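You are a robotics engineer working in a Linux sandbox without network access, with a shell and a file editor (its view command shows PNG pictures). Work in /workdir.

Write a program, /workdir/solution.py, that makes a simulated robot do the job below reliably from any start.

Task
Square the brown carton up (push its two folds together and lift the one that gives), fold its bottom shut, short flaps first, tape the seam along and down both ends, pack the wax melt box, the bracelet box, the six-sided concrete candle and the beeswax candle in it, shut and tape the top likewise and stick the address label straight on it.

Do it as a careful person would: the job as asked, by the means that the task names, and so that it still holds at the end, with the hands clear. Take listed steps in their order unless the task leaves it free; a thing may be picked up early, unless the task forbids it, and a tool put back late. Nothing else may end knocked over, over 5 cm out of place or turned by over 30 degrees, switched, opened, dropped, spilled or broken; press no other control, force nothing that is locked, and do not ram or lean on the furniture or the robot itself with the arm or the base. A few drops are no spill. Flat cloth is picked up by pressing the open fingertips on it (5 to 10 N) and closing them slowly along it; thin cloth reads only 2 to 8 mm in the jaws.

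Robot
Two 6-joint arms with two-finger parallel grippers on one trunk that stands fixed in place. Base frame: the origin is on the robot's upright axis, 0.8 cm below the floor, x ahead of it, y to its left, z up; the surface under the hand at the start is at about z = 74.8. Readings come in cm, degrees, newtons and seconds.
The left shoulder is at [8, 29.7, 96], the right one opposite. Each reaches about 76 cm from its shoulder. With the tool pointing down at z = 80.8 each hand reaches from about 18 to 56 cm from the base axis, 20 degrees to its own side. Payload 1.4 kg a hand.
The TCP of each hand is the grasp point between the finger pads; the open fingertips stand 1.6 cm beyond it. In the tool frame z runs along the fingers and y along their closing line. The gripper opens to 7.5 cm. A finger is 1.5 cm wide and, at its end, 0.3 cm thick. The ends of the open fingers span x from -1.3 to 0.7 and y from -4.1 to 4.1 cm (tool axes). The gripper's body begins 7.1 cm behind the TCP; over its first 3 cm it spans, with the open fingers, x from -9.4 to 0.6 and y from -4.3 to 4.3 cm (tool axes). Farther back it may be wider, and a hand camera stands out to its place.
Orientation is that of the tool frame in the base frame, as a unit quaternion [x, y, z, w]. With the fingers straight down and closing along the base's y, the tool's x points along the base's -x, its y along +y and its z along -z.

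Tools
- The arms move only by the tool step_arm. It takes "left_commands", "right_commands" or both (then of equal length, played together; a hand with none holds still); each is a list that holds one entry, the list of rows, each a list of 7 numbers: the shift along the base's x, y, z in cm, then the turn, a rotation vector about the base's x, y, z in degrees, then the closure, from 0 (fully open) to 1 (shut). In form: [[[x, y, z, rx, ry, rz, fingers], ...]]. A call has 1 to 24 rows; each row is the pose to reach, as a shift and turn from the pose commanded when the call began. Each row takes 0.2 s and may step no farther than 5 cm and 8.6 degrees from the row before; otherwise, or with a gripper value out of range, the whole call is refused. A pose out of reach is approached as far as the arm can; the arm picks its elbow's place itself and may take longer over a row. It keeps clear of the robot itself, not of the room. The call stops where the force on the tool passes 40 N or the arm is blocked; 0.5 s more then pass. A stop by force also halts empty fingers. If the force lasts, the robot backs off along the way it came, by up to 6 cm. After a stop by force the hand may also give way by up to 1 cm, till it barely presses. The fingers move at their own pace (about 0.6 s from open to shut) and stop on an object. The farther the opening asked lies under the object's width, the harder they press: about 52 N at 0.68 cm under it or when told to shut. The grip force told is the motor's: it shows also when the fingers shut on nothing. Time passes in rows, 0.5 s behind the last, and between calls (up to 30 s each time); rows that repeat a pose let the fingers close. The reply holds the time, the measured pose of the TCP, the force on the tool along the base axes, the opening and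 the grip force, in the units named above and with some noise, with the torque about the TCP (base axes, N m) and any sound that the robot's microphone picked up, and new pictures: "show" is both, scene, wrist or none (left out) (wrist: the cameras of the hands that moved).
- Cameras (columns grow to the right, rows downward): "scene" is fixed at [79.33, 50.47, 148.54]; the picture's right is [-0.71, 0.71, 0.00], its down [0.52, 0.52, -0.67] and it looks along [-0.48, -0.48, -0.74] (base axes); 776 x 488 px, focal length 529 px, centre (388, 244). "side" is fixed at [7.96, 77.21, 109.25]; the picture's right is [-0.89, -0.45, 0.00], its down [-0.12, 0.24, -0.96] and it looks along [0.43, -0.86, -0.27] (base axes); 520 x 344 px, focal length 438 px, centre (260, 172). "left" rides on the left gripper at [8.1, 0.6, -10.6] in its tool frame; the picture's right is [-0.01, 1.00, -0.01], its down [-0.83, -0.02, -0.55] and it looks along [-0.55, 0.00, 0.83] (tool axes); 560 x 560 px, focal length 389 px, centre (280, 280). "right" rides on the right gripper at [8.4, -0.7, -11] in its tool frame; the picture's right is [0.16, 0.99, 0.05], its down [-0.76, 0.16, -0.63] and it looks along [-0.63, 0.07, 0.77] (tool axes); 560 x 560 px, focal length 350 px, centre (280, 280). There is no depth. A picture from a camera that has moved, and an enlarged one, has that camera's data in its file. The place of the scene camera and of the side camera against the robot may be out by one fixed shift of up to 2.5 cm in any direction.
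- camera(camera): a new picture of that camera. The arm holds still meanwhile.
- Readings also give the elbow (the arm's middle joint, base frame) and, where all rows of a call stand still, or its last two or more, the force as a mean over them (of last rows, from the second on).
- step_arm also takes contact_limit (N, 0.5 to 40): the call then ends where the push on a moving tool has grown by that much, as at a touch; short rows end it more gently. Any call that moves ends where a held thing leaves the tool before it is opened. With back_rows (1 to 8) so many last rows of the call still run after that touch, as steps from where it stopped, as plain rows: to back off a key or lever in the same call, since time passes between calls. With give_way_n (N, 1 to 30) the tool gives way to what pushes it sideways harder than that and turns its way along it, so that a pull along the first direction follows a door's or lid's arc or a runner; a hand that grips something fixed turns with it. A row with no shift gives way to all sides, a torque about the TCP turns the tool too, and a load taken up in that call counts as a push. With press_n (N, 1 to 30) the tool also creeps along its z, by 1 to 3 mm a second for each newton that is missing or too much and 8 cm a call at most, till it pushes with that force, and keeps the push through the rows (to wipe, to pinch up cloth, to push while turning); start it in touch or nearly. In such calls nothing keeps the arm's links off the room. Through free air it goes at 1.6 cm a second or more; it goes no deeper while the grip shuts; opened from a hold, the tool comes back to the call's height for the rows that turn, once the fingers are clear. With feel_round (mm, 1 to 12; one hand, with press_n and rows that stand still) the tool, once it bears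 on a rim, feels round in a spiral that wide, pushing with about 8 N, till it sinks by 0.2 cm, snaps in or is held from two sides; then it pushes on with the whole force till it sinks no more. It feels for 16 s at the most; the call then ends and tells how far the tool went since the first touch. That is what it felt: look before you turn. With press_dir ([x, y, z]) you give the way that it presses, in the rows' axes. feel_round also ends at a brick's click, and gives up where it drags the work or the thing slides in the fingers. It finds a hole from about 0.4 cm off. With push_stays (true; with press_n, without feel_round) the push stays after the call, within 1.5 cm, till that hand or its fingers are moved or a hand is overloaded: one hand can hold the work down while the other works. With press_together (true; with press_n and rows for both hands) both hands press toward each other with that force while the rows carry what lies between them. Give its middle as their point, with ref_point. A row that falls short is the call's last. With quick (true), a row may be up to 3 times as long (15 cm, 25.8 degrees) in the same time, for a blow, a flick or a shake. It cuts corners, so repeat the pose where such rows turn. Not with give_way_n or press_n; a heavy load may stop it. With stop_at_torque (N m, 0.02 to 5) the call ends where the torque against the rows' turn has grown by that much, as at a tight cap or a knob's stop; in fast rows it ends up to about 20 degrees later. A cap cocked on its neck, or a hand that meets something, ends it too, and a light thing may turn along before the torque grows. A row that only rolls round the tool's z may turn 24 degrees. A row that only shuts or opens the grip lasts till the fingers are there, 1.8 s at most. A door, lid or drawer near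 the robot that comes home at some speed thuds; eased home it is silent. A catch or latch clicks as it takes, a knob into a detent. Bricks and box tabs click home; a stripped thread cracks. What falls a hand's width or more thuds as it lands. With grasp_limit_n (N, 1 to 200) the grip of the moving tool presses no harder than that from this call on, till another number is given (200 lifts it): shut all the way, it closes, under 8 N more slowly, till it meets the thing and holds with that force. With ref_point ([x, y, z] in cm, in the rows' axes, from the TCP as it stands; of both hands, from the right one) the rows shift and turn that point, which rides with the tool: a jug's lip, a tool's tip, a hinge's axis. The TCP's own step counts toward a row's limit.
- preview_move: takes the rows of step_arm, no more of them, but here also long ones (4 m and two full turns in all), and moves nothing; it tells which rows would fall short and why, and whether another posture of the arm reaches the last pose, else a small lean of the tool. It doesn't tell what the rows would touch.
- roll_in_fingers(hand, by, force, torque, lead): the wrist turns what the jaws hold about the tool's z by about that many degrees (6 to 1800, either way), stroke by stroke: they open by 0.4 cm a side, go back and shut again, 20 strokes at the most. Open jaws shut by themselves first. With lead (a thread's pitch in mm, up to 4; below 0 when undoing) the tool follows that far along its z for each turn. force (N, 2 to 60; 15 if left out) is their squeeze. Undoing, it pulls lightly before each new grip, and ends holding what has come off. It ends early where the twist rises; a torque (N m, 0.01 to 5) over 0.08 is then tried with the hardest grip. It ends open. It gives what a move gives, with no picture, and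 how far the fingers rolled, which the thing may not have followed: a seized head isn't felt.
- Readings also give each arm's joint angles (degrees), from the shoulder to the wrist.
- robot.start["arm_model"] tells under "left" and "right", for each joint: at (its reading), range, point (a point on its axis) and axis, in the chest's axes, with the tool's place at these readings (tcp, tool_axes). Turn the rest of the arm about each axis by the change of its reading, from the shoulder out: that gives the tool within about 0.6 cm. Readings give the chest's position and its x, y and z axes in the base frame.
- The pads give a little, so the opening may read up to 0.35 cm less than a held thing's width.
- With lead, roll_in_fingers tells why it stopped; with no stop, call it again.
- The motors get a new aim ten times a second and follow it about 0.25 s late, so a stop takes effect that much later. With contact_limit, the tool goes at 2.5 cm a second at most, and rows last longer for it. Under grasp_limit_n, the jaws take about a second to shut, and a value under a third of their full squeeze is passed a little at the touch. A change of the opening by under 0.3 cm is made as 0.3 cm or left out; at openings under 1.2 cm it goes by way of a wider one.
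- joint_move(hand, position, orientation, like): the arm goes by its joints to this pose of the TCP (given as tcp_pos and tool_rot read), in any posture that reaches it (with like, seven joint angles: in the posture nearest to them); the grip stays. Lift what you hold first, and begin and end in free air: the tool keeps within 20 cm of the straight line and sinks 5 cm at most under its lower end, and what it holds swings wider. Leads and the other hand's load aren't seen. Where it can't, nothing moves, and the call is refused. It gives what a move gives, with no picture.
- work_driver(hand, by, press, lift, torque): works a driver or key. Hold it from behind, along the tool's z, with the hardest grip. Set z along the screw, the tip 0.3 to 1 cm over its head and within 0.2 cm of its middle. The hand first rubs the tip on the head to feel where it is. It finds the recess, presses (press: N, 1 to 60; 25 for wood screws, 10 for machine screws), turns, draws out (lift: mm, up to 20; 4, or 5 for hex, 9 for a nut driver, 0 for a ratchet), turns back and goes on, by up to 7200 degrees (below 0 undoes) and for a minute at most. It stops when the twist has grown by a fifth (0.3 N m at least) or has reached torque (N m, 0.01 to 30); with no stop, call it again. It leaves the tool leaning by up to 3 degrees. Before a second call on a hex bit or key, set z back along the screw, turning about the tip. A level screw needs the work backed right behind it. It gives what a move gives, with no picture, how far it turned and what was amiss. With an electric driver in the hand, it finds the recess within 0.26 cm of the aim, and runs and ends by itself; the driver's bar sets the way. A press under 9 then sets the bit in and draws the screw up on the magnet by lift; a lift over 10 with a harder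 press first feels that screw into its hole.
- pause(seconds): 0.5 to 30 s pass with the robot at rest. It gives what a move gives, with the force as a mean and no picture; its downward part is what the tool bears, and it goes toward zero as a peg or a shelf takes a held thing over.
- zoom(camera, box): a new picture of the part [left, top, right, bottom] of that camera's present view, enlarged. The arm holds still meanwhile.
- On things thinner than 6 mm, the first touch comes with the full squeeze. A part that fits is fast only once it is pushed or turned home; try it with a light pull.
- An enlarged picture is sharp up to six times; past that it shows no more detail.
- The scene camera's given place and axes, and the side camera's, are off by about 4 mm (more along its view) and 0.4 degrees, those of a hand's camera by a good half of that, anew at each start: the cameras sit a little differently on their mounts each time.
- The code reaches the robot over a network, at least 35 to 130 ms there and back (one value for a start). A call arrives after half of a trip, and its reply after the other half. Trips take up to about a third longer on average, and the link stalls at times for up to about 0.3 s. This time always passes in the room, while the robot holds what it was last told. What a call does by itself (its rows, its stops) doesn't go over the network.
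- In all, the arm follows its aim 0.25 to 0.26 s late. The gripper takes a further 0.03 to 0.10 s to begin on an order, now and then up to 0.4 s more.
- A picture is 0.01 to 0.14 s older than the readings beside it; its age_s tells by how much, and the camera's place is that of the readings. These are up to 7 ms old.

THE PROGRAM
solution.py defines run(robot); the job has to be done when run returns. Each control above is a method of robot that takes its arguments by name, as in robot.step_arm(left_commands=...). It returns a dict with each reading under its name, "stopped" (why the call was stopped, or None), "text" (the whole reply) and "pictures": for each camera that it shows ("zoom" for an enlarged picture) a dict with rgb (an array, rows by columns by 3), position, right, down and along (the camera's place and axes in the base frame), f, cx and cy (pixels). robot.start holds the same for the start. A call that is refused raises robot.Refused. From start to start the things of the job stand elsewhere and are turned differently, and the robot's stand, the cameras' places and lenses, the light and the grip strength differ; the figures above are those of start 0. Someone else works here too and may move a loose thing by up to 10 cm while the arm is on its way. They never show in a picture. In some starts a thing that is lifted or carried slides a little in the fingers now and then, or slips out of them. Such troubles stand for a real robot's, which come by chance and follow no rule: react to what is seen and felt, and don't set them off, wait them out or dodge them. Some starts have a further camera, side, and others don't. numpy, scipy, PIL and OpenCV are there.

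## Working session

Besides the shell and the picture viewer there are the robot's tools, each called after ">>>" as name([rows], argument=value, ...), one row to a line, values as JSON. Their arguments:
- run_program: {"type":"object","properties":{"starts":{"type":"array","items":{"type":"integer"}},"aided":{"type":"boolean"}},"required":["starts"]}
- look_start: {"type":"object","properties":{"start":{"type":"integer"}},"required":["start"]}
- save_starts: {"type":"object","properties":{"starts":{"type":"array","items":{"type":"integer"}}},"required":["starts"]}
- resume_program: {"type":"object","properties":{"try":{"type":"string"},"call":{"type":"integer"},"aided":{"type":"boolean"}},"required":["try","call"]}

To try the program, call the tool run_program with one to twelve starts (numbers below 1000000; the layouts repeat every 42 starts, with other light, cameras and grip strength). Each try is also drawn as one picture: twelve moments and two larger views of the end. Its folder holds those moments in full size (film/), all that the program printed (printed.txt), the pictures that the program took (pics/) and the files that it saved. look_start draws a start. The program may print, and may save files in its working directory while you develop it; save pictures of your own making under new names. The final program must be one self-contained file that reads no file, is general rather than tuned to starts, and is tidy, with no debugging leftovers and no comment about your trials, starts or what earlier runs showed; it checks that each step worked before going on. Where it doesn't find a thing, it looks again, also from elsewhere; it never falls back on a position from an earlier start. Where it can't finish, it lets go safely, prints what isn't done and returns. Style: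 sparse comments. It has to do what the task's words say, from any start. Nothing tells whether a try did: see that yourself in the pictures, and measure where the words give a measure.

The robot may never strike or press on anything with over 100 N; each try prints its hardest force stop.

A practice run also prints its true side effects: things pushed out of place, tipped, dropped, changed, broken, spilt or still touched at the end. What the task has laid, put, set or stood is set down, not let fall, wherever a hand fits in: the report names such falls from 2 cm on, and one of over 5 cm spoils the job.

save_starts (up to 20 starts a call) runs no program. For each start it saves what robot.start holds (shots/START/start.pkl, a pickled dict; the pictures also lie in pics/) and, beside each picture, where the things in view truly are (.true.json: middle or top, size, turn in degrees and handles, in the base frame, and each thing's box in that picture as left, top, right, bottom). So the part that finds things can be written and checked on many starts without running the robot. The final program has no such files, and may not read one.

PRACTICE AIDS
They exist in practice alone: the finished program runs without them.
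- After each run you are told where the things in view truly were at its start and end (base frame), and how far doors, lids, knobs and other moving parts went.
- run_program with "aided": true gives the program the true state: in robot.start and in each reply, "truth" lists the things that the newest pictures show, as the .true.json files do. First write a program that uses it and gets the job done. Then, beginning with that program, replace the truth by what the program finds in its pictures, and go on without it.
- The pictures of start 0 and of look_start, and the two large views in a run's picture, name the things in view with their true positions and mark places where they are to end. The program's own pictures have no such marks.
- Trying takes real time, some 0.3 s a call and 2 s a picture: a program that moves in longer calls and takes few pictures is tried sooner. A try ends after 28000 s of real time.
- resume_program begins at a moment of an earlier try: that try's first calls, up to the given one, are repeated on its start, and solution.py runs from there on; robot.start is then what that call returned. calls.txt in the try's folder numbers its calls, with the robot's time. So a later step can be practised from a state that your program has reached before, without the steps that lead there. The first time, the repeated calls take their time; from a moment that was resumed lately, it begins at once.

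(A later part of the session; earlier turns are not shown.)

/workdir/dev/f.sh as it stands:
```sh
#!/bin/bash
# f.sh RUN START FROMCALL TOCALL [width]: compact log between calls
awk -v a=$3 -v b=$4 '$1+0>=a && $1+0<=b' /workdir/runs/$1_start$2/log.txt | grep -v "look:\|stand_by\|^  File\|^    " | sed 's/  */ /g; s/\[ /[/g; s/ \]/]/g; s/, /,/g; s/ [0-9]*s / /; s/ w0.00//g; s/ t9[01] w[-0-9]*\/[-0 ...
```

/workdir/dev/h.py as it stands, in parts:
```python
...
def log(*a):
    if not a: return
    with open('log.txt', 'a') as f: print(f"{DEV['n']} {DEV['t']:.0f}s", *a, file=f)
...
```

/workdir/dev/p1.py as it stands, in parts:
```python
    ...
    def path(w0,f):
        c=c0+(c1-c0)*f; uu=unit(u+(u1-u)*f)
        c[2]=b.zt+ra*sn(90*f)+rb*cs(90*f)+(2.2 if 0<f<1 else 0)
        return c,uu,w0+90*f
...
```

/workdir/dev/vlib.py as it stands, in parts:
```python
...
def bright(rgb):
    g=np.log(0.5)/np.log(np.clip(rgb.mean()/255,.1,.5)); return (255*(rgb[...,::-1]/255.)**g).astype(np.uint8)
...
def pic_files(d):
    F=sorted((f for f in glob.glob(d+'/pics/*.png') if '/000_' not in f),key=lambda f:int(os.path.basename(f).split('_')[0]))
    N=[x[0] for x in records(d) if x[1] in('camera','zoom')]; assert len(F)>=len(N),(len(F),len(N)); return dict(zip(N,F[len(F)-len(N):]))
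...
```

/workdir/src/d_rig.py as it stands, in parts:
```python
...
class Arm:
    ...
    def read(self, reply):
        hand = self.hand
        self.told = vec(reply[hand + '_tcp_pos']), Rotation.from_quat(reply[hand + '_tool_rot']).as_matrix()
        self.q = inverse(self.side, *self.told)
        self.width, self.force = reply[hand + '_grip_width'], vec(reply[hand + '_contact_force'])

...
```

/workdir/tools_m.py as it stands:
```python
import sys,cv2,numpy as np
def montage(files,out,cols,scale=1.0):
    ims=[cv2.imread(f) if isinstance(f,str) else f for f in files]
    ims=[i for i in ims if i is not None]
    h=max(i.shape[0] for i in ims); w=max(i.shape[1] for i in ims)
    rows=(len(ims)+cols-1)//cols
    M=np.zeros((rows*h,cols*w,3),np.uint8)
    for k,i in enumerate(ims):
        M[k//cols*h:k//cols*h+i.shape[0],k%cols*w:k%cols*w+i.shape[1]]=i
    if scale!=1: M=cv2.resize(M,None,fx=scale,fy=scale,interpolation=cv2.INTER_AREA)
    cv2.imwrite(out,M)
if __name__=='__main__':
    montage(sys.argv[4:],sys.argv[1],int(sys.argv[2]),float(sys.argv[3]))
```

```bash
cd /workdir && dev/f.sh 080 58 223 300 170 | grep -v "^2[5-9][0-9] roll:" ; dev/f.sh 080 58 256 296 170 | grep "roll:" | awk '{print $1, $NF}' | tr '\n' ' '
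```

```text
223 == 6 take_gun
226 see tape gun 0.71 [47.99 -46.15 77.52 316.02 0. 0. 1.] ERR(old)[-1.5 -0.3 0.2] -1
227 pick:1190 R[42.9 -44. 80.9] F[4 -1 -2] w5.07 m18 C[45.1,4.4,87.3] y-148 B92,96,90,90 T-,-,-,2 
228 see tape gun 0.62 [48.37 -46.17 77.52 316.15 0. 0. 1.] ERR[-1.1 -0.3 0.2] -1
228 see tape gun 0.7 [48.12 -46.15 77.52 315.91 0. 0. 1.] ERR[-1.4 -0.2 0.2] -1
229 pick:1194 R[43.2 -44. 75.7] F[0 -1 4] w5.07 m16 C[45.1,4.4,87.3] y-148 B92,96,90,90 T-,-,-,2 
230 take:1163 R[43.1 -44.1 75.7] F[-1 0 0] w2.18 m16 C[45.1,4.4,87.3] y-148 B92,96,90,90 T-,-,-,2 
231 pick:1197 R[44.2 -44.5 82.3] F[2 -2 -7] w2.14 m19 C[45.1,4.4,87.3] y-148 B92,96,90,90 T-,-,-,2 
232 take_gun:1833 !!STOP stopped in row 8 (right hand): the held thing left the tool; the commanded pose is now the measured one R[50. -35.6 91.8] F[-1 0 -1] m21 C[45.2,4
232 !!TROUBLE stopped in row 8 (right hand): the held thing left the tool; the commanded pose is now the measured one
233 release:1174 R[50. -35.6 91.9] F[-2 0 1] w4.01 m35 C[45.2,4.3,87.3] y-148 B90,95,85,85 T-,-,-,3 
237 see tape gun 0.55 [50.73 -34.06 77.52 291.7 0. 0. 1.] ERR[-0.4 1.1 0.2] -27
238 pick:1190 R[46.9 -30. 81.3] F[0 -1 4] w5.00 m38 C[45.2,4.3,87.3] y-148 B90,95,84,84 T-,-,-,3 
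239 see tape gun 0.52 [50.61 -34.03 77.52 293.48 0. 0. 1.] ERR[-0.5 1.2 0.2] -26
239 see tape gun 0.54 [50.49 -34.15 77.52 294.63 0. 0. 1.] ERR[-0.6 1. 0.2] -24
240 pick:1194 R[46.7 -30.5 75.9] F[0 0 3] w5.00 m41 C[45.2,4.3,87.3] y-148 B90,95,84,84 T-,-,-,3 
241 take:1163 R[46.7 -30.5 75.7] F[0 1 2] m41 C[45.2,4.3,87.3] y-148 B90,95,84,84 T-,-,-,3 
242 take:1165 R[46.7 -30.5 75.7] F[-1 0 2] w5.07 m41 C[45.2,4.3,87.3] y-148 B90,95,84,84 T-,-,-,3 
242 !!TROUBLE the tape gun is not in the fingers
243 withdraw:2258 R[45.1 -29.8 85.8] F[1 0 -3] w5.07 m40 C[45.2,4.3,87.3] y-148 B90,95,84,84 T-,-,-,3 
246 see tape gun 0.69 [49.58 -35.45 77.52 320.42 0. 0. 1.] ERR[-1.4 -0. 0.2] -1
247 pick:1190 R[44.2 -33.7 80.9] F[6 0 -4] w5.07 m19 C[45.2,4.3,87.3] y-148 B90,95,84,84 T-,-,-,3 
248 see tape gun 0.65 [49.58 -35.47 77.52 320.22 0. 0. 1.] ERR[-1.4 -0.1 0.2] -1
248 see tape gun 0.69 [49.56 -35.47 77.52 320.23 0. 0. 1.] ERR[-1.4 -0.1 0.2] -1
249 pick:1194 R[44.5 -33.6 75.6] F[0 -1 4] w5.07 m17 C[45.2,4.3,87.3] y-148 B90,95,84,84 T-,-,-,3 
250 take:1163 R[44.5 -33.7 75.6] F[-4 0 3] w2.18 m17 C[45.2,4.3,87.3] y-148 B90,95,84,84 T-,-,-,3 
251 pick:1197 R[44.9 -33.7 81.9] F[2 -1 -8] w2.18 m20 C[45.2,4.3,87.3] y-148 B90,95,84,84 T-,-,-,3 
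253 take_gun:1833 R[48.5 -0.5 110.4] F[-8 0 -7] w2.18 m23 C[45.2,4.3,87.3] y-148 B90,95,84,84 T-,-,-,3 
255 inhand tape gun 0.35 [-0.3 -0.3 -0.1 -0.5 1.4 -1.7] ERR[-1. -0.3 0.1] -31
256 == 7 tape
257 roller [14.8 -0.8 3.6] 36 true [14.2 -0.2 3.3] 37 -1 88 f [2 3 -2] [0. 0.5 0.]
258 roller [14.5 0.6 -0.9] 45 true [13.7 0.8 -1.4] 46 -7 89 f [1 0 -1] [0. 0.1 0.]
259 roller [14.3 -0. -3.8] 53 true [13.6 0.2 -4.1] 54 -13 89 f [1 1 -3] [0. 0.1 0.]
260 run_tape:1855 L[47.7 -5.1 93.7] F[4 -2 8] m25 C[45.0,4.6,87.3] y-148 B90,95,85,85 T-,-,-,1 
261 roller [12.4 0.2 -4.6] 58 true [12.4 -0.2 -4.5] 58 -14 90 f [-5 1 -2] [-0.1 -0. 0.]
262 roller [11.6 -0.4 -3.4] 59 true [11.9 -0. -3.3] 58 -13 89 f [-4 2 -2] [-0.7 0.3 0.]
263 roller [11.2 -0.7 -1.8] 56 true [11.8 0.4 -1.9] 55 -9 88 f [-5 3 -1] [-0.9 0.7 0.]
264 roller [10.7 0.7 0.3] 53 true [11.2 1.2 0.2] 52 -2 90 f [-4 1 -1] [-0.9 0.3 0.]
265 roller [10.7 -0.3 0.5] 50 true [11.3 0.7 0.3] 49 -1 89 f [-6 1 1] [-0.9 0.5 0.]
266 roller [10.1 -1. 0.4] 46 true [11.3 0.9 0.2] 46 3 87 f [-8 0 1] [-0.9 1.1 0.]
267 roller [9.2 -0.9 0.2] 43 true [11.4 1.1 0.4] 41 4 86 f [-9 0 -1] [-0.9 1.6 -0.6]
268 roller [9.3 -0.9 0.1] 42 true [11.4 0.9 0.4] 41 3 86 f [-5 1 -3] [-0.9 1.8 -0.7]
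269 run_tape:1859 L[49.1 -7. 98.9] F[1 -5 -13] m25 gap-2.3 C[41.4,-1.4,87.3] y-143 B89,95,53,53 T1,-,-,- 
270 run_tape:1860 L[44.7 1.1 96.] F[2 -1 0] m30 gap0.4 C[40.0,-3.2,87.3] y-141 B89,95,54,53 T1,-,1,- snap
271 roller [0.1 0.6 -3.9] 56 true [12.6 1.6 -4.1] 55 -14 91 f [0 1 -2] [-0.9 0.8 -3.9]
272 roller [-3.5 0.5 -4.4] 55 true [12.6 1.1 -4.5] 54 -17 91 f [0 1 -2] [-0.9 0.5 -4.2]
273 roller [-7.4 0.2 -4.6] 52 true [12.8 0.7 -4.8] 52 -21 91 f [-1 0 -1] [-0.9 0.4 -4.4]
274 roller [-10.2 0. -4.5] 46 true [13.2 0.1 -4.7] 46 -25 91 f [-1 0 -1] [-0.9 0.4 -4.3]
275 roller [-13.6 0.2 -4.6] 42 true [13.3 -0.4 -4.8] 42 -31 90 f [-2 0 0] [-0.9 0.3 -4.4]
276 roller [-13. -0.1 -4.2] 40 true [13.7 -0.6 -4.5] 40 -31 89 f [1 0 -1] [-0.9 0.3 -4.1]
277 run_tape:1862 L[46.6 1. 97.5] F[-4 4 -3] m30 C[24.5,-17.6,87.3] y-117 B89,95,78,50 T-,-,1,- 
278 roller [-13.6 0.1 -3.4] 37 true [13.8 -15.6 -3.6] 36 -30 89 f [-3 0 2] [-0.9 0.3 -1.2]
279 roller [-14.1 0.1 -2.] 33 true [13.4 -15.5 -2.2] 33 -31 89 f [0 2 0] [-0.9 0.2 -1.2]
280 roller [-13.2 0.1 -1.7] 30 true [13.8 -16.1 -2.] 30 -32 89 f [0 1 1] [-0.9 0.1 -1.2]
281 roller [-11.1 -0.9 -0.5] 25 true [15.2 -17.2 -0.7] 24 -30 87 f [6 4 -3] [0.6 0.7 -1.2]
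282 roller [-9. -0.6 -1.6] 22 true [16.5 -18. -1.9] 22 -32 86 f [6 3 -4] [2.2 1. -1.2]
283 roller [-8.5 -0.1 -3.4] 21 true [17.3 -17.8 -3.7] 21 -32 86 f [6 3 -5] [2.6 1.1 -1.2]
284 roller [-6.4 -0.2 -2.4] 29 true [18.8 -18.4 -2.7] 29 -30 85 f [0 1 -2] [1.2 1.2 -1.2]
285 roller [-5.6 -0.3 -3.] 39 true [19.5 -18.9 -3.2] 39 -31 86 f [1 1 -2] [1.2 1.4 -1.2]
286 roller [-6.2 -0.3 -4.1] 49 true [18.8 -18.6 -4.3] 49 -32 87 f [0 1 -2] [1.2 1.4 -1.2]
287 roller [-14.3 0.5 -6.7] 52 true [15.1 -17.5 -7.1] 53 -36 90 f [-1 0 3] [1.2 0.9 -1.2]
288 run_tape:1867 L[44.8 5.6 106.4] F[6 -3 5] m26 C[22.3,-20.0,86.7] y-109 t87 w87/93 B89,95,52,52 T1,-,-,- 
290 put:1226 R[45. -33.4 81.3] F[2 1 1] w2.18 m7 C[20.3,-30.8,86.4] y-113 t85 w87/93 B89,95,-,53 T-0,-,0,-1 
292 inhand tape gun 0.25 [0. 0.1 -0.3 -0.3 12.6 -0.8] ERR[-1.8 -0.1 0.4] 39
293 put:1228 R[47.4 -34.1 78.4] F[3 2 14] w2.18 m17 C[19.5,-31.7,86.8] y-109 t88 w87/93 B89,-,-,56 T-1,1,-,-2 
294 release:1174 R[47.7 -34.1 78.8] F[0 0 1] w4.96 m17 C[19.5,-31.7,86.8] y-109 t88 w87/93 B89,-,-,56 T-1,1,-,-1 
295 put:1230 R[44.8 -33.9 81.] F[0 0 -4] w4.96 m19 C[18.7,-33.0,86.2] y-105 t85 w87/93 B89,95,-,54 T-1,1,-,-0 
295 sounds ['rip','','']
295 !!TROUBLE the tape did not run off in one piece
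296 withdraw:2258 R[44.6 -34.2 91.] F[0 1 -4] w4.96 m16 C[18.6,-33.2,86.2] y-104 t85 w87/93 B89,95,52,53 T-1,-,-,-0 
257 T-,-,-,3 258 T-,-,-,3 259 T-,-,-,3 261 T-,-,-,1 262 T-,-,-,1 263 rip 264 T-,-,-,1 265 T-,-,-,1 266 T-,-,-,1 267 T-,-,-,0 268 T-,-,-,0 271 T1,-,1,- 272 T1,-,1,- 273 T1,-,-,- 274 T1,-,-,- 275 T1,-,-,- 276 T1,-,-,- 278 T-,-,1,- 279 T-,-,1,- 280 T-,-,1,- 281 T-,-,1,- 282 T-,-,1,- 283 T-,-,0,- 284 T-,-,0,- 285 T1,-,-,- 286 T1,-,-,- 287 T1,-,-,- 
```

```bash
cd /workdir && ls runs/080_start45/pics | awk -F_ '$1>=590 && $1<=670' | tr '\n' ' '; cat dev/vlib.py | head -70; grep -n "^ *57[6-9]\|^ *58[0-1]" runs/080_start45/calls.txt | cut -c1-400
```

```text
591_right.json 591_right.png 592_zoom.json 592_zoom.png 595_right.json 595_right.png 596_zoom.json 596_zoom.png 598_right.json 598_right.png 606_right.json 606_right.png 607_zoom.json 607_zoom.png 609_right.json 609_right.png 615_right.json 615_right.png 616_zoom.json 616_zoom.png 653_right.json 653_right.png 654_zoom.json 654_zoom.png 660_left.json 660_left.png 662_right.json 662_right.png 663_zoom.json 663_zoom.png 667_right.json 667_right.png 668_zoom.json 668_zoom.png import pickle,sys,glob,time,os,json
sys.path.insert(0,'/workdir')
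from tools_m import montage
for f in sorted(glob.glob('/workdir/src/[a-z]_*.py'))+['/workdir/dev/h.py']: exec(compile(open(f).read(),f,'exec'))
Rig.move=_move
def log(*a): print(DEV['n'],*a)
def bright(rgb):
    g=np.log(0.5)/np.log(np.clip(rgb.mean()/255,.1,.5)); return (255*(rgb[...,::-1]/255.)**g).astype(np.uint8)
def draw(v,shapes,tag='',screens=()):
    im=bright(v.rgb); im[~v.free]=im[~v.free]*[1,.6,.6]
    for shape in shapes:
        i,j,t=v.samples(shape,screens,5); V=corners(shape)
        for u in v.project(V[i]+t*(V[j]-V[i])): cv2.circle(im,tuple(int(a) for a in np.clip(u*8,-1e5,1e5)),7,(0,255,0),-1,cv2.LINE_AA,3)
    cv2.putText(im,tag,(5,25),0,.8,(0,255,255),2); return im
def crop(v,shape,size=380,pad=12,tag=''):
    u=v.project(corners(shape)); c=(u.min(0)+u.max(0))/2; r=(u.max(0)-u.min(0)).max()/2+pad; k=size/2/r
    im=cv2.warpAffine(bright(v.rgb),np.array([[k,0,size/2-k*c[0]],[0,k,size/2-k*c[1]]]),(size,size),flags=cv2.INTER_CUBIC)
    i,j,t=v.samples(shape,(),7/k); V=corners(shape)
    for u in (v.project(V[i]+t*(V[j]-V[i]))-c)*k+size/2: cv2.circle(im,tuple(int(a) for a in np.clip(u*8,-1e5,1e5)),8,(0,255,0),-1,cv2.LINE_AA,3)
    cv2.putText(im,tag,(3,16),0,.5,(0,255,255),1); return im
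def true_flat(T):
    C=T['brown carton']; c=vec(C['centre']); return vec(c[0],c[1],c[2]-.18,C['yaw'],2.1)
def records(d):
    L=[]
    with open(d+'/rec.pkl','rb') as g:
        while 1:
            try: L.append(pickle.load(g))
            except EOFError: return L
import functools
@functools.cache
def pic_files(d):
    F=sorted((f for f in glob.glob(d+'/pics/*.png') if '/000_' not in f),key=lambda f:int(os.path.basename(f).split('_')[0]))
    N=[x[0] for x in records(d) if x[1] in('camera','zoom')]; assert len(F)>=len(N),(len(F),len(N)); return dict(zip(N,F[len(F)-len(N):]))
class Fake:
    """Kinematic stand-in; with a run folder it replays that run's pictures and the readings before them."""
    Refused=KeyError
    def __init__(s,start=None,d=None,after=0):
        s.d=d; s.start=start or (pickle.load(open(d+'/start.pkl','rb')) if not after else None); s.L=[x for x in records(d) if x[0]>after] if d else None; s.rig=None; s.truth={}
    def state(s):
        r={'stopped':None,'heard':'rip'}
        if s.L is not None:
            for n,tool,k,x in s.L:
                if tool in('camera','zoom'): break
                r.update({a:b for a,b in x.items() if a.startswith(('left_','right_'))})
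        return r
    def step_arm(s,**k):
        r=s.state()
        for a in s.rig.arms:
            if a.hand+'_commands' in k:
                rows=vec(k[a.hand+'_commands'][0]); assert np.isfinite(rows).all() and len(rows)<=24
                if s.L is None:
                    r.update({a.hand+'_tcp_pos':a.order.p+rows[-1,:3],a.hand+'_tool_rot':Rotation.from_matrix(turn(rows[-1,3:6])@a.order.R).as_quat(),a.hand+'_grip_width':7.5*(1-rows[-1,6]),a.hand+'_contact_force':ZERO})
        DEV['t']+=.2*len(rows)+.6; return r
    def pause(s,**k): return s.state()
    joint_move=pause
    def picture(s,name):
        if s.L is None: return {'pictures':{name:s.start['pictures']['scene' if name=='zoom' else name]}}
        r=s.state()
        while s.L[0][1] not in('camera','zoom'): s.L.pop(0)
        n,tool,k,x=s.L.pop(0); DEV['n']=n
        for t in x.get('truth',[]): DEV['truth'][t['name']]=t; DEV['seen'][t['name']]=n
        return {**r,'pictures':{name:{**x['pictures'][name],'rgb':cv2.imread(pic_files(s.d)[n])[...,::-1].copy()}}}
    def camera(s,camera): return s.picture(camera)
    def zoom(s,**k): return s.picture('zoom')
def fake_job(**k):
    f=Fake(**k); j=Job(f); f.rig=j.rig; return j
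def job_at(d,step):
    file=glob.glob(f'{d}/ck_{step}_*')[0]; f=Fake(d=d,after=int(os.path.basename(file).split('_')[2])); j=load_job(file,f); f.rig=j.rig; return j
def views_at(d,step,calls):
    """The job as of a checkpoint, and the views of the given picture calls."""
576:576 1103.9 s step_arm
577:577 1106.6 s step_arm
578:578 1109.0 s step_arm
579:579 1111.1 s step_arm
580:580 1113.7 s step_arm
581:581 1116.2 s step_arm
```

```bash
cd /workdir && cat > /tmp/v.py <<'E'
exec(open('/workdir/dev/vlib.py').read())
d='/workdir/runs/080_start45'
P=pic_files(d)
print([(n,os.path.basename(f)) for n,f in P.items() if 536<=n<=670])
ns=[n for n in P if 603<=n<=609]+[n for n in P if 661<=n<=668]
ims=[cv2.resize(bright(cv2.imread(P[n])[...,::-1]),(700,700)) for n in ns]
print(ns)
cv2.imwrite('/tmp/o.png',np.vstack([np.hstack(ims[:2]),np.hstack(ims[-2:])]))
E
python3 /tmp/v.py
```

```text
[(538, '591_right.png'), (539, '592_zoom.png'), (542, '595_right.png'), (543, '596_zoom.png'), (545, '598_right.png'), (552, '606_right.png'), (553, '607_zoom.png'), (555, '609_right.png'), (561, '615_right.png'), (562, '616_zoom.png'), (598, '653_right.png'), (599, '654_zoom.png'), (605, '660_left.png'), (607, '662_right.png'), (608, '663_zoom.png'), (612, '667_right.png'), (613, '668_zoom.png'), (615, '671_right.png'), (621, '677_right.png'), (622, '678_zoom.png'), (657, '714_right.png'), (658, '715_zoom.png'), (664, '721_left.png'), (666, '723_right.png'), (667, '724_zoom.png')]
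[605, 607, 608, 664, 666, 667]
```

View /tmp/o.png

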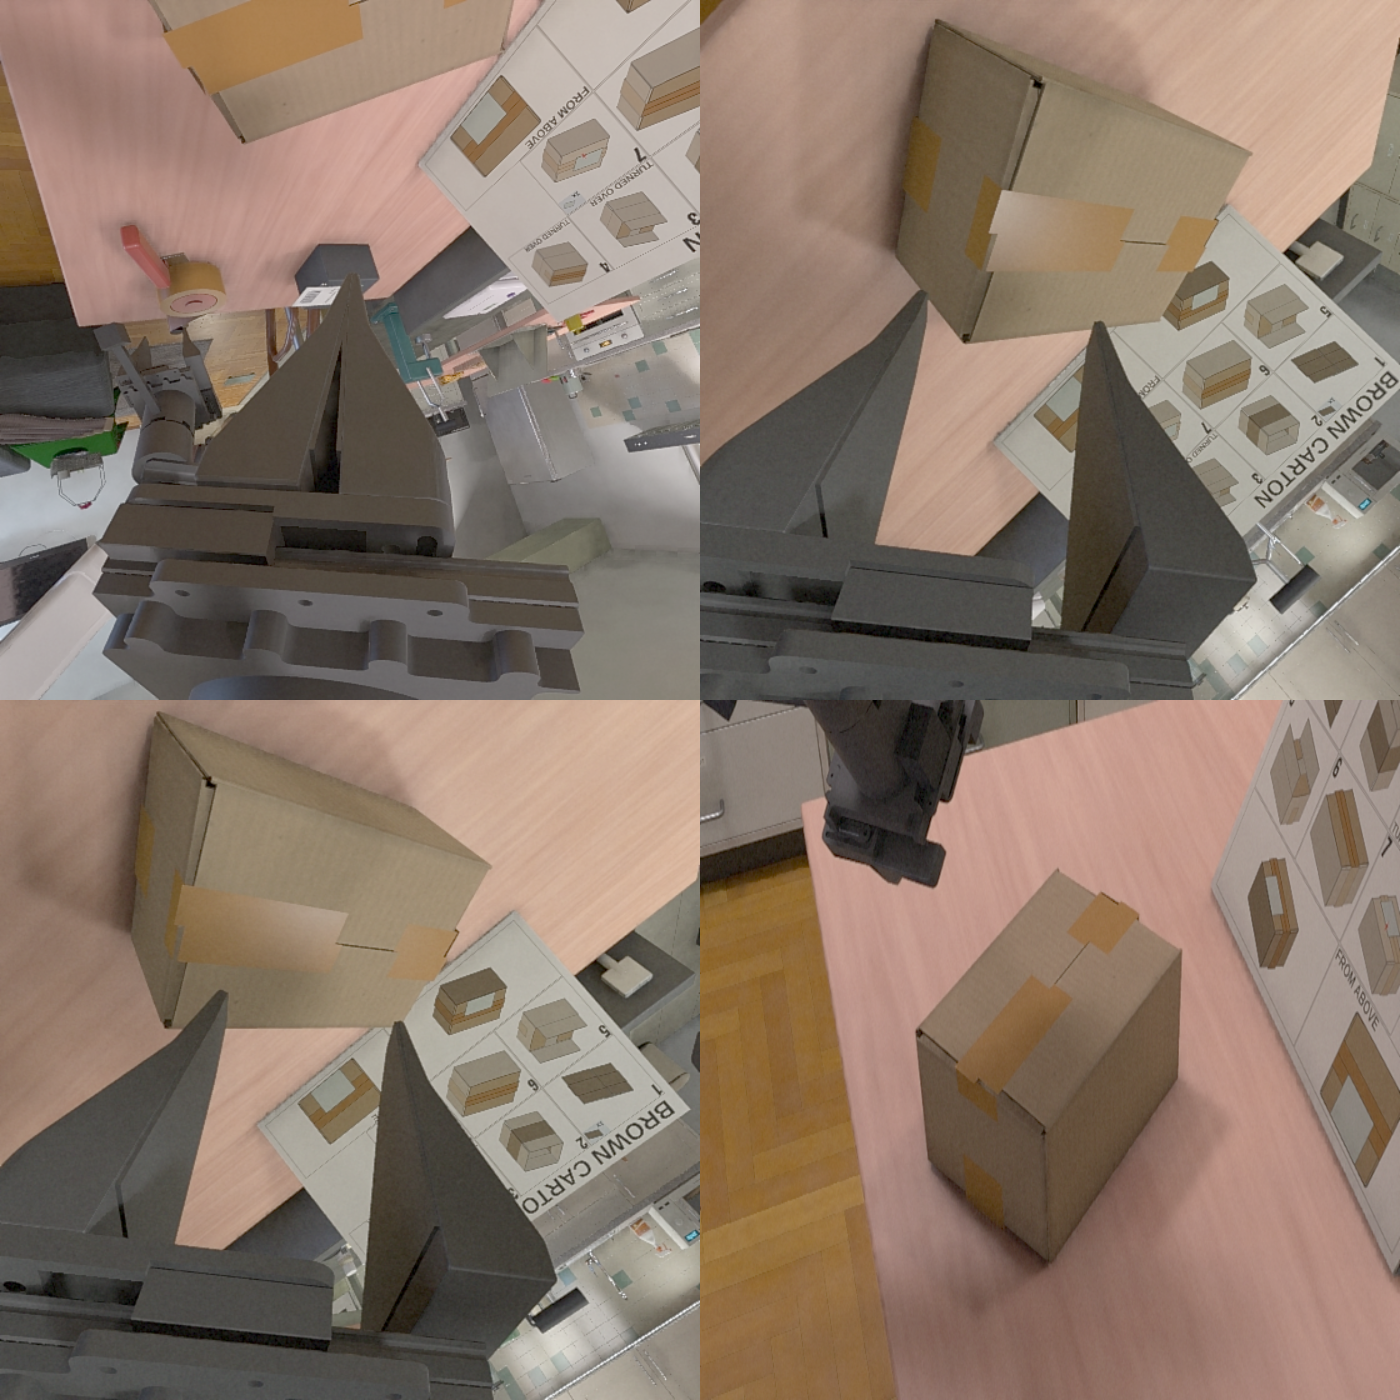

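```bash
cd /workdir && cat > dev/roll.py <<'E'
import re,glob,sys,numpy as np
for d in sorted(sum((glob.glob(f'/workdir/runs/{r}_start*') for r in sys.argv[1:]),[])):
    rows=[]
    for l in open(d+'/log.txt'):
        if ' roller ' in l:
            n=[float(a) for a in re.findall(r'-?\d+\.?\d*',l.split('roller')[1])]; rows.append(n)
        if ' sounds ' in l and rows:
            r=np.array(rows); rows=[]
            ok='snap' not in l and "''" not in l
            print(d[-11:].replace('_start','#'),l.split()[0],'ok ' if ok else 'BAD','y',' '.join('%.1f'%a for a in r[3:17,5]),'|yaw',' '.join('%d'%a for a in r[[3,6,9,11,12,13,15],8]),'|roll',' '.join('%d'%(a-90) for a in r[[3,9,11,13],9]),'|z',' '.join('%.1f'%a for a in r[6:10,6]),'x9 %.1f'%r[9,4])
E
python3 dev/roll.py 073 074 075 076 080 | sed 's/ 0\./ ./g; s/-0\./-./g'
```

```text
/073#0 222 ok  y -.8 -.6 -1.1 -.4 -.7 -.2 -.5 -.8 -.5 -1.0 -1.2 -1.4 -1.1 -.3 |yaw -10 -2 3 4 3 2 1 |roll 0 2 2 1 |z .5 1.0 1.0 1.0 x9 7.7
/073#1 236 ok  y .3 .3 .9 .4 .6 .6 .6 -.3 .2 -.3 -.3 -.8 -.8 -.1 |yaw -9 -1 4 4 3 3 1 |roll 0 2 2 1 |z .9 .9 1.0 1.0 x9 7.7
/073#1 479 ok  y -.2 -.2 .0 .4 -.0 -.1 -.2 -.2 -.3 -.2 -.7 -.7 -.6 -.4 |yaw -9 0 3 3 3 2 1 |roll 0 2 2 2 |z .9 1.0 1.0 .9 x9 7.8
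073#10 272 ok  y -.0 -.3 -.3 -.1 .3 .1 -.1 -.5 -.2 -.5 -.9 -.9 -.8 -.1 |yaw -9 -2 3 3 3 2 1 |roll 0 2 2 1 |z .9 .9 1.0 .9 x9 7.4
073#10 510 ok  y -.0 -.0 .0 .7 .2 -.1 -.1 -.1 .1 -.2 -.2 -.6 -.6 -.5 |yaw -9 0 3 3 3 3 1 |roll 0 2 2 2 |z 1.0 .9 1.0 1.0 x9 8.1
073#11 274 ok  y .5 -.4 -.6 .7 .9 .9 .6 .7 .9 .5 .4 .1 .2 .7 |yaw -9 -2 3 4 3 3 1 |roll 0 2 3 2 |z .5 1.0 1.1 .9 x9 8.2
073#11 526 ok  y .3 .2 .7 .1 .4 .4 .3 .1 .2 -.1 -.2 -.3 -.2 -.2 |yaw -9 -2 3 3 2 2 1 |roll 0 2 3 2 |z .7 .9 .9 .9 x9 7.9
/073#2 250 ok  y -.1 -.2 .3 .3 .3 .0 -.1 .3 .3 -.0 -.3 -.4 -.2 1.0 |yaw -10 -1 3 3 2 1 1 |roll 0 2 2 1 |z 1.1 1.0 1.1 .9 x9 7.3
/073#5 248 ok  y .0 -.0 .8 .9 .2 -.2 -.3 -.2 -.4 -.4 -.5 -.9 -.8 -.1 |yaw -10 0 3 3 2 2 1 |roll -1 2 2 1 |z .9 .9 .9 .9 x9 8.1
/073#6 233 ok  y -.6 -.9 -.9 -.1 -.6 .3 -.4 -.4 -.3 -.8 -1.2 -1.4 -1.1 .0 |yaw -8 0 4 5 4 3 2 |roll 0 2 4 2 |z .4 1.0 1.1 1.0 x9 8.4
/074#0 254 ok  y -.4 -.4 -.3 .2 .5 .4 .0 -.2 -.3 -.1 -.2 -.6 -.5 -.6 |yaw -10 -5 4 3 4 4 2 |roll 0 3 2 3 |z .3 1.1 .9 1.0 x9 7.1
/074#0 523 ok  y .0 .2 .0 .8 1.2 .7 .5 .5 .2 .3 .3 .1 .1 .2 |yaw -11 -5 4 4 4 3 2 |roll 1 4 3 3 |z .3 1.0 1.0 .9 x9 7.8
/074#2 239 ok  y -.2 -.3 -.5 .9 .5 -.2 -.1 -.2 -.0 -.0 -.1 -.3 -.4 -.3 |yaw -10 -3 4 3 3 3 1 |roll 1 3 2 2 |z 1.1 1.0 1.0 1.1 x9 7.3
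074#20 259 ok  y -.1 -.2 -.4 .5 .3 .4 .2 .0 .0 .3 .1 -.2 -.2 -.0 |yaw -12 -6 3 2 3 2 1 |roll 0 3 2 2 |z .4 .9 1.1 1.0 x9 7.2
074#20 517 ok  y .1 .2 -.1 .7 .7 .7 .4 .1 .2 .1 -.2 -.3 -.5 -.3 |yaw -12 -5 4 3 3 3 1 |roll 0 3 2 2 |z .3 1.0 1.0 1.0 x9 7.8
074#21 321 ok  y .0 .1 -.1 .3 .7 .7 .6 .3 .3 .5 .3 -.0 -.1 .1 |yaw -11 -6 4 3 3 3 1 |roll 0 2 2 2 |z .2 .9 .9 .9 x9 7.3
074#21 588 ok  y .1 .2 .2 .7 1.3 .9 .5 .5 .3 .5 .4 .1 -.1 -.1 |yaw -10 -5 4 4 4 4 2 |roll 0 3 2 3 |z .4 1.0 1.0 .9 x9 7.7
074#22 253 ok  y .4 .4 .1 .9 .7 .8 .7 .6 .5 .5 .3 .1 -.1 -.0 |yaw -9 -3 5 5 5 5 3 |roll 1 3 3 4 |z .6 1.0 1.0 1.1 x9 7.3
074#22 510 ok  y .3 .1 -.1 .7 .8 .6 .3 .2 -.0 .3 -.0 -.2 -.4 -.4 |yaw -9 -3 6 5 6 5 3 |roll 1 4 3 4 |z .3 1.0 1.1 1.0 x9 7.8
074#23 272 ok  y -.3 -.3 -.4 1.0 .6 -.6 -.4 -.4 -.0 .1 -.3 -.6 -.6 -.6 |yaw -11 -1 2 2 3 2 0 |roll 0 1 2 2 |z 1.0 1.0 1.0 1.0 x9 7.5
074#23 534 ok  y .2 .1 -.2 .9 .8 .2 .2 -.0 -.0 .1 -.0 -.4 -.6 -.4 |yaw -11 -5 4 3 3 3 1 |roll 0 2 2 2 |z .3 1.0 .9 .9 x9 7.4
/074#5 266 ok  y -.3 -.2 .0 .0 .7 .1 .2 -.4 -.3 -.4 -.6 -1.0 -1.2 -1.0 |yaw -11 -8 3 3 3 3 1 |roll 0 2 2 2 |z -1.0 .4 .9 .8 x9 8.5
/074#8 265 ok  y .2 .3 .1 .9 .4 .5 .7 .5 -.1 .1 -.0 -.4 -.5 -.6 |yaw -11 -5 4 3 3 3 1 |roll 0 2 1 2 |z .4 .7 .9 .9 x9 7.5
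/074#8 505 ok  y -.0 -.1 -.3 .2 .0 .4 .2 -.2 -.0 -.2 -.3 -.5 -.4 -.3 |yaw -10 -5 4 3 3 2 1 |roll 1 3 2 2 |z .3 .9 .9 .9 x9 7.5
/075#2 237 ok  y -.1 -.4 -.8 .2 .4 .4 -.0 -.2 -.4 -.3 -.4 -.5 -.9 -.7 |yaw -15 -7 3 2 2 2 0 |roll 0 2 1 2 |z .3 1.0 1.0 .9 x9 6.9
/075#2 544 ok  y .1 -.3 -.4 .3 .9 -.1 -.0 -.3 .0 .1 -.2 -.5 -.5 -.5 |yaw -14 -6 3 3 3 2 0 |roll 0 2 2 2 |z .3 1.0 1.0 .9 x9 7.6
075#45 318 ok  y .2 -.3 -.3 .8 .8 .6 .2 .1 -.1 -.1 -.3 -.5 -.5 -.5 |yaw -13 -3 6 5 5 4 2 |roll 1 4 3 4 |z .4 1.0 1.0 1.0 x9 7.1
075#46 293 ok  y -.3 -.4 -.6 -.3 .5 .4 .1 -.5 -.6 -.3 -.5 -.8 -1.0 -.9 |yaw -16 -9 3 2 3 2 0 |roll 0 3 2 2 |z -.4 .8 1.0 1.0 x9 7.5
075#46 557 ok  y .1 -.2 -.1 .5 .8 .1 -.1 -.2 .1 -.1 -.5 -.6 -.6 -.5 |yaw -13 -3 6 6 6 5 3 |roll 1 4 4 4 |z .5 1.1 1.1 1.0 x9 7.5
075#48 264 ok  y -.4 -.7 -.8 .4 .1 -.2 .0 -.2 -.4 -.4 -.7 -.7 -.8 -.7 |yaw -16 -7 2 2 2 1 0 |roll 0 2 2 2 |z .1 .9 1.0 .9 x9 7.2
075#48 563 ok  y .3 -.2 .1 .6 1.0 .7 .3 .1 -.1 -.0 -.3 -.4 -.7 -.6 |yaw -15 -5 5 4 4 4 2 |roll -1 3 2 3 |z .2 1.1 1.0 1.0 x9 7.7
075#49 297 ok  y -.4 -.7 -.5 .7 .2 .2 .1 .0 -.2 -.1 -.1 -.5 -.6 -.5 |yaw -17 -6 3 2 2 2 0 |roll -1 2 1 1 |z .2 .8 1.0 1.0 x9 7.9
075#49 562 ok  y .0 -.2 -.3 1.0 1.1 .4 .1 .0 -.0 .0 -.3 -.5 -.7 -.7 |yaw -14 -4 4 4 4 4 2 |roll 0 3 3 3 |z .4 .9 .9 1.0 x9 7.5
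/075#5 238 ok  y -.3 -.3 .1 .5 1.0 .6 .5 -.0 -.2 .1 -.4 -.5 -.9 -.8 |yaw -15 -7 4 3 4 3 2 |roll 0 2 2 2 |z -.2 .7 1.0 .9 x9 8.2
/075#5 566 ok  y -.4 -.7 -.6 .5 .2 .0 -.3 -.4 -.2 -.2 -.3 -.6 -.7 -.6 |yaw -16 -4 3 3 3 3 1 |roll 0 3 3 3 |z .3 .8 1.0 1.0 x9 7.8
075#51 267 ok  y -.1 -.3 -.2 1.0 .6 .6 .2 .1 .0 .2 -.0 -.3 -.5 -.5 |yaw -16 -5 3 2 3 2 1 |roll 0 2 2 2 |z .4 1.0 1.1 1.0 x9 7.3
075#55 249 ok  y .1 -.1 -.2 .8 1.0 1.2 .8 .1 -.0 .0 -.4 -.6 -.8 -.7 |yaw -15 -6 5 4 4 3 1 |roll 0 3 2 2 |z -.0 .8 1.0 1.0 x9 7.2
075#55 524 ok  y -.2 -.2 .1 .6 1.1 .6 .3 .3 .2 .3 .2 -.0 -.4 -.3 |yaw -14 -4 5 5 5 5 3 |roll 0 3 3 3 |z .5 1.0 1.0 .9 x9 7.4
075#56 251 ok  y .1 -.2 -.2 1.1 .8 .7 .5 .4 .1 .1 -.2 -.2 -.5 -.4 |yaw -16 -6 3 3 3 2 1 |roll -1 1 1 1 |z .4 .9 1.0 .9 x9 7.2
075#56 503 ok  y .3 .1 .3 1.0 1.2 .8 .6 .4 .2 .4 .3 -.2 -.4 -.3 |yaw -16 -5 3 3 4 3 1 |roll -1 2 2 2 |z .2 1.0 .9 .9 x9 7.6
076#42 262 ok  y .2 -.2 -.2 .8 .5 .3 .7 .3 -.5 -.4 -.7 -1.0 -1.0 -1.0 |yaw -15 -6 3 3 3 3 2 |roll 0 2 2 2 |z .2 .7 .9 .8 x9 7.4
076#42 602 ok  y .1 -.2 -.2 .4 1.0 .2 .0 -.0 -.1 .2 -.4 -.5 -.6 -.5 |yaw -16 -6 4 3 4 3 2 |roll -1 3 2 3 |z .5 1.0 .9 1.0 x9 7.3
076#43 243 ok  y -.0 .1 -.1 .4 .9 .7 1.0 .1 .1 -.1 -.3 -.5 -.7 -.6 |yaw -15 -8 4 3 3 3 1 |roll 0 2 2 2 |z -.3 .6 1.0 1.0 x9 7.7
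076#43 541 ok  y -.3 -.1 -.1 .7 .4 .8 .6 .2 .1 .1 -.2 -.5 -.6 -.6 |yaw -14 -4 5 5 5 4 2 |roll 1 3 3 3 |z .3 .9 .9 1.0 x9 8.1
076#44 250 ok  y -.2 -.6 -.7 .4 .4 .4 .1 -.0 -.5 -.2 -.6 -.5 -.6 -.5 |yaw -17 -8 2 1 2 1 -1 |roll -1 2 1 1 |z .3 .9 .9 .9 x9 6.9
076#45 264 ok  y -.4 -.6 -.7 .6 .3 .3 .1 -.1 -.7 -.4 -.5 -.8 -.9 -.7 |yaw -14 -3 5 4 4 4 2 |roll 1 3 3 3 |z .4 .9 1.0 1.0 x9 7.2
076#45 584 ok  y -.5 -.6 -.6 .3 .0 .1 -.1 -.3 -.5 -.3 -.5 -.7 -1.0 -.9 |yaw -16 -4 4 4 4 4 1 |roll 0 3 3 3 |z .2 .9 1.0 .9 x9 7.7
076#47 375 ok  y -.4 -.3 -.3 .2 .5 .2 .4 -.1 -.5 -.3 -.8 -.9 -1.0 -.9 |yaw -17 -10 2 1 2 1 0 |roll -1 1 1 1 |z -.9 .2 .9 .8 x9 8.6
076#47 705 ok  y .6 .2 .5 1.3 1.7 1.4 1.4 1.3 .5 .3 .2 .3 .3 .3 |yaw -13 -3 8 5 5 4 3 |roll 0 5 3 2 |z .5 .9 1.1 1.1 x9 7.1
076#50 268 ok  y -.2 -.5 -.4 .5 .3 .4 .3 -.2 -.3 -.0 -.4 -.6 -.9 -.9 |yaw -15 -4 5 3 4 4 2 |roll 0 3 2 2 |z .5 .8 1.0 1.1 x9 7.4
076#50 554 ok  y .4 .0 .1 1.2 .6 .6 .7 .3 .2 .4 .1 -.2 -.7 -.5 |yaw -14 -3 5 4 5 4 2 |roll 1 3 3 3 |z .3 .9 .9 .9 x9 8.0
076#52 287 ok  y .0 -.0 -.0 1.1 .9 1.2 .6 .4 .1 .3 .2 .2 -.2 -.0 |yaw -14 -4 5 4 4 4 2 |roll 1 3 2 3 |z .4 1.1 1.0 1.1 x9 7.1
076#52 541 ok  y .2 .0 .1 1.1 1.4 .6 .5 .4 .3 .5 .5 .1 -.0 .1 |yaw -13 -3 5 5 5 5 3 |roll 0 3 3 3 |z .6 1.0 1.0 1.0 x9 7.5
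076#53 274 ok  y -.1 -.5 -1.2 -.9 -.2 .2 .7 -.0 .2 .0 -.2 -.6 -.7 -.5 |yaw -15 -9 3 3 3 3 1 |roll 0 2 2 2 |z -.5 .6 .9 1.0 x9 7.9
076#54 225 ok  y -.1 -.4 -.4 -.1 .6 .5 .6 -.1 -.1 .2 -.2 -.5 -.6 -.6 |yaw -16 -9 3 2 3 2 1 |roll 0 2 2 2 |z -1.0 .5 1.0 .9 x9 7.8
080#45 271 ok  y -.1 -.5 -.4 .7 .8 .3 .1 -.0 -.1 .1 -.2 -.3 -.5 -.4 |yaw -13 -4 6 5 5 4 2 |roll 1 4 4 3 |z .4 1.1 1.0 .9 x9 6.9
080#45 602 BAD y .4 .3 .3 1.1 .4 .8 .8 .8 1.4 1.2 .4 .3 -.0 .2 |yaw -12 -1 6 8 9 7 5 |roll 1 4 5 5 |z .1 .4 1.1 1.0 x9 8.1
080#45 661 BAD y 1.3 1.4 1.1 1.9 1.6 1.1 1.4 1.3 1.5 1.7 1.8 1.8 1.7 1.6 |yaw -10 1 7 7 7 7 5 |roll 2 5 5 5 |z .4 .6 1.0 1.0 x9 8.6
080#45 720 BAD y .7 .9 1.2 1.9 1.7 1.5 1.2 1.1 1.3 1.3 1.2 1.3 1.1 .8 |yaw -12 1 8 8 9 8 8 |roll 2 4 4 4 |z .2 .7 .9 1.0 x9 9.2
080#45 778 BAD y .8 .9 .7 .9 1.2 1.0 1.4 1.4 1.7 1.4 1.3 1.4 1.3 1.3 |yaw -12 -4 4 5 6 6 5 |roll 2 2 3 4 |z -1.0 .3 .4 1.0 x9 9.9
080#45 837 BAD y .8 1.2 1.4 2.8 2.2 2.3 2.2 2.0 1.7 1.7 1.3 1.2 .5 .2 |yaw -13 2 10 10 11 10 9 |roll 1 3 3 4 |z .5 .7 1.0 1.0 x9 7.9
080#45 895 BAD y 1.0 1.3 1.4 1.9 2.2 2.0 1.7 1.8 2.3 1.9 1.6 1.6 1.3 1.3 |yaw -12 -2 6 8 9 9 8 |roll 2 2 3 4 |z -1.0 .3 .7 .9 x9 9.8
080#47 251 ok  y .3 .1 .1 1.1 1.7 1.4 1.2 1.2 -.0 .4 .3 .2 .4 .2 |yaw -15 -6 6 2 3 2 1 |roll 0 5 2 2 |z .2 1.0 1.0 1.0 x9 6.7
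080#47 543 ok  y .3 .1 .3 .9 1.3 1.0 1.0 .6 .5 .8 .6 .5 .3 .3 |yaw -10 -1 9 8 8 7 5 |roll 2 5 4 4 |z .4 1.0 1.1 1.0 x9 7.3
080#53 253 ok  y .0 -.1 -.1 .8 .8 .9 .7 .3 .3 .6 .2 .3 -.1 -.1 |yaw -15 -6 4 4 4 3 2 |roll 0 3 3 3 |z .4 .8 1.0 1.0 x9 7.5
080#53 531 ok  y .3 .3 .1 1.3 1.3 .8 .5 .4 .3 .5 .1 -.1 -.3 .0 |yaw -14 -3 5 5 6 4 2 |roll 1 4 4 4 |z .2 .8 1.0 1.0 x9 7.7
080#54 244 ok  y -.1 -.3 -.4 .9 .1 .3 .3 .1 -.1 -.1 -.1 -.4 -.6 -.6 |yaw -17 -5 2 2 2 2 0 |roll -1 2 2 2 |z .4 .9 .9 .9 x9 7.5
080#54 539 ok  y .1 -.4 -.4 .9 .7 .1 .1 -.1 -.3 .1 -.4 -.7 -1.0 -.9 |yaw -17 -6 3 2 3 2 0 |roll -1 2 1 2 |z .4 .9 1.0 .9 x9 7.7
080#57 226 ok  y -.3 -.5 -.4 .9 .2 .4 .0 -.2 -.5 -.1 -.5 -.6 -.6 -.5 |yaw -15 -4 5 3 4 3 2 |roll 0 3 2 2 |z .5 1.2 1.0 .9 x9 7.1
080#57 575 ok  y .1 -.1 -.0 1.1 .8 1.3 .6 .2 -.0 .2 -.2 -.5 -.6 -.6 |yaw -15 -4 6 4 5 4 3 |roll 0 4 2 3 |z .3 .9 1.0 1.0 x9 6.9
080#58 295 BAD y -.2 -.0 .4 1.2 .7 .9 1.1 .9 1.6 1.1 .7 .1 -.4 -.6 |yaw -14 -2 4 -14 -17 -21 -31 |roll 0 -4 1 1 |z .2 .3 .2 .4 x9 11.4
080#59 291 ok  y .6 .4 .2 1.2 1.3 .7 1.4 .9 .7 .7 .5 .2 -.0 .0 |yaw -14 -5 4 4 5 5 3 |roll 0 2 2 3 |z -.0 1.0 1.2 1.0 x9 7.6
080#59 605 ok  y .1 -.2 -.3 .6 .1 .5 .5 .0 -.1 -.0 -.2 -.4 -.6 -.6 |yaw -16 -6 3 3 3 3 1 |roll 0 3 2 2 |z .1 .7 .9 .9 x9 8.1
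080#60 266 ok  y -.4 -.4 -.6 .7 .4 .1 -.0 -.1 -.4 -.3 -.5 -.8 -1.0 -1.0 |yaw -15 -4 4 4 4 4 2 |roll 1 3 3 3 |z .3 1.0 1.0 1.0 x9 7.3
080#60 553 ok  y .4 .0 .2 .9 1.1 .9 .6 .3 .2 .4 -.0 -.2 -.5 -.4 |yaw -13 -3 6 6 6 5 3 |roll 1 4 4 4 |z .2 1.0 .9 1.0 x9 7.8
080#61 265 ok  y .3 .0 .0 .4 1.0 1.1 .8 .3 .2 .3 -.1 -.3 -.4 -.4 |yaw -15 -7 5 4 4 4 2 |roll 0 3 2 2 |z -.3 .8 1.0 1.0 x9 7.4
080#61 556 ok  y .3 .1 .2 1.0 1.1 .5 .4 .1 .4 .3 -.1 -.3 -.1 -.1 |yaw -15 -4 5 5 5 4 3 |roll 0 3 3 3 |z .2 1.0 1.0 1.0 x9 7.9
```

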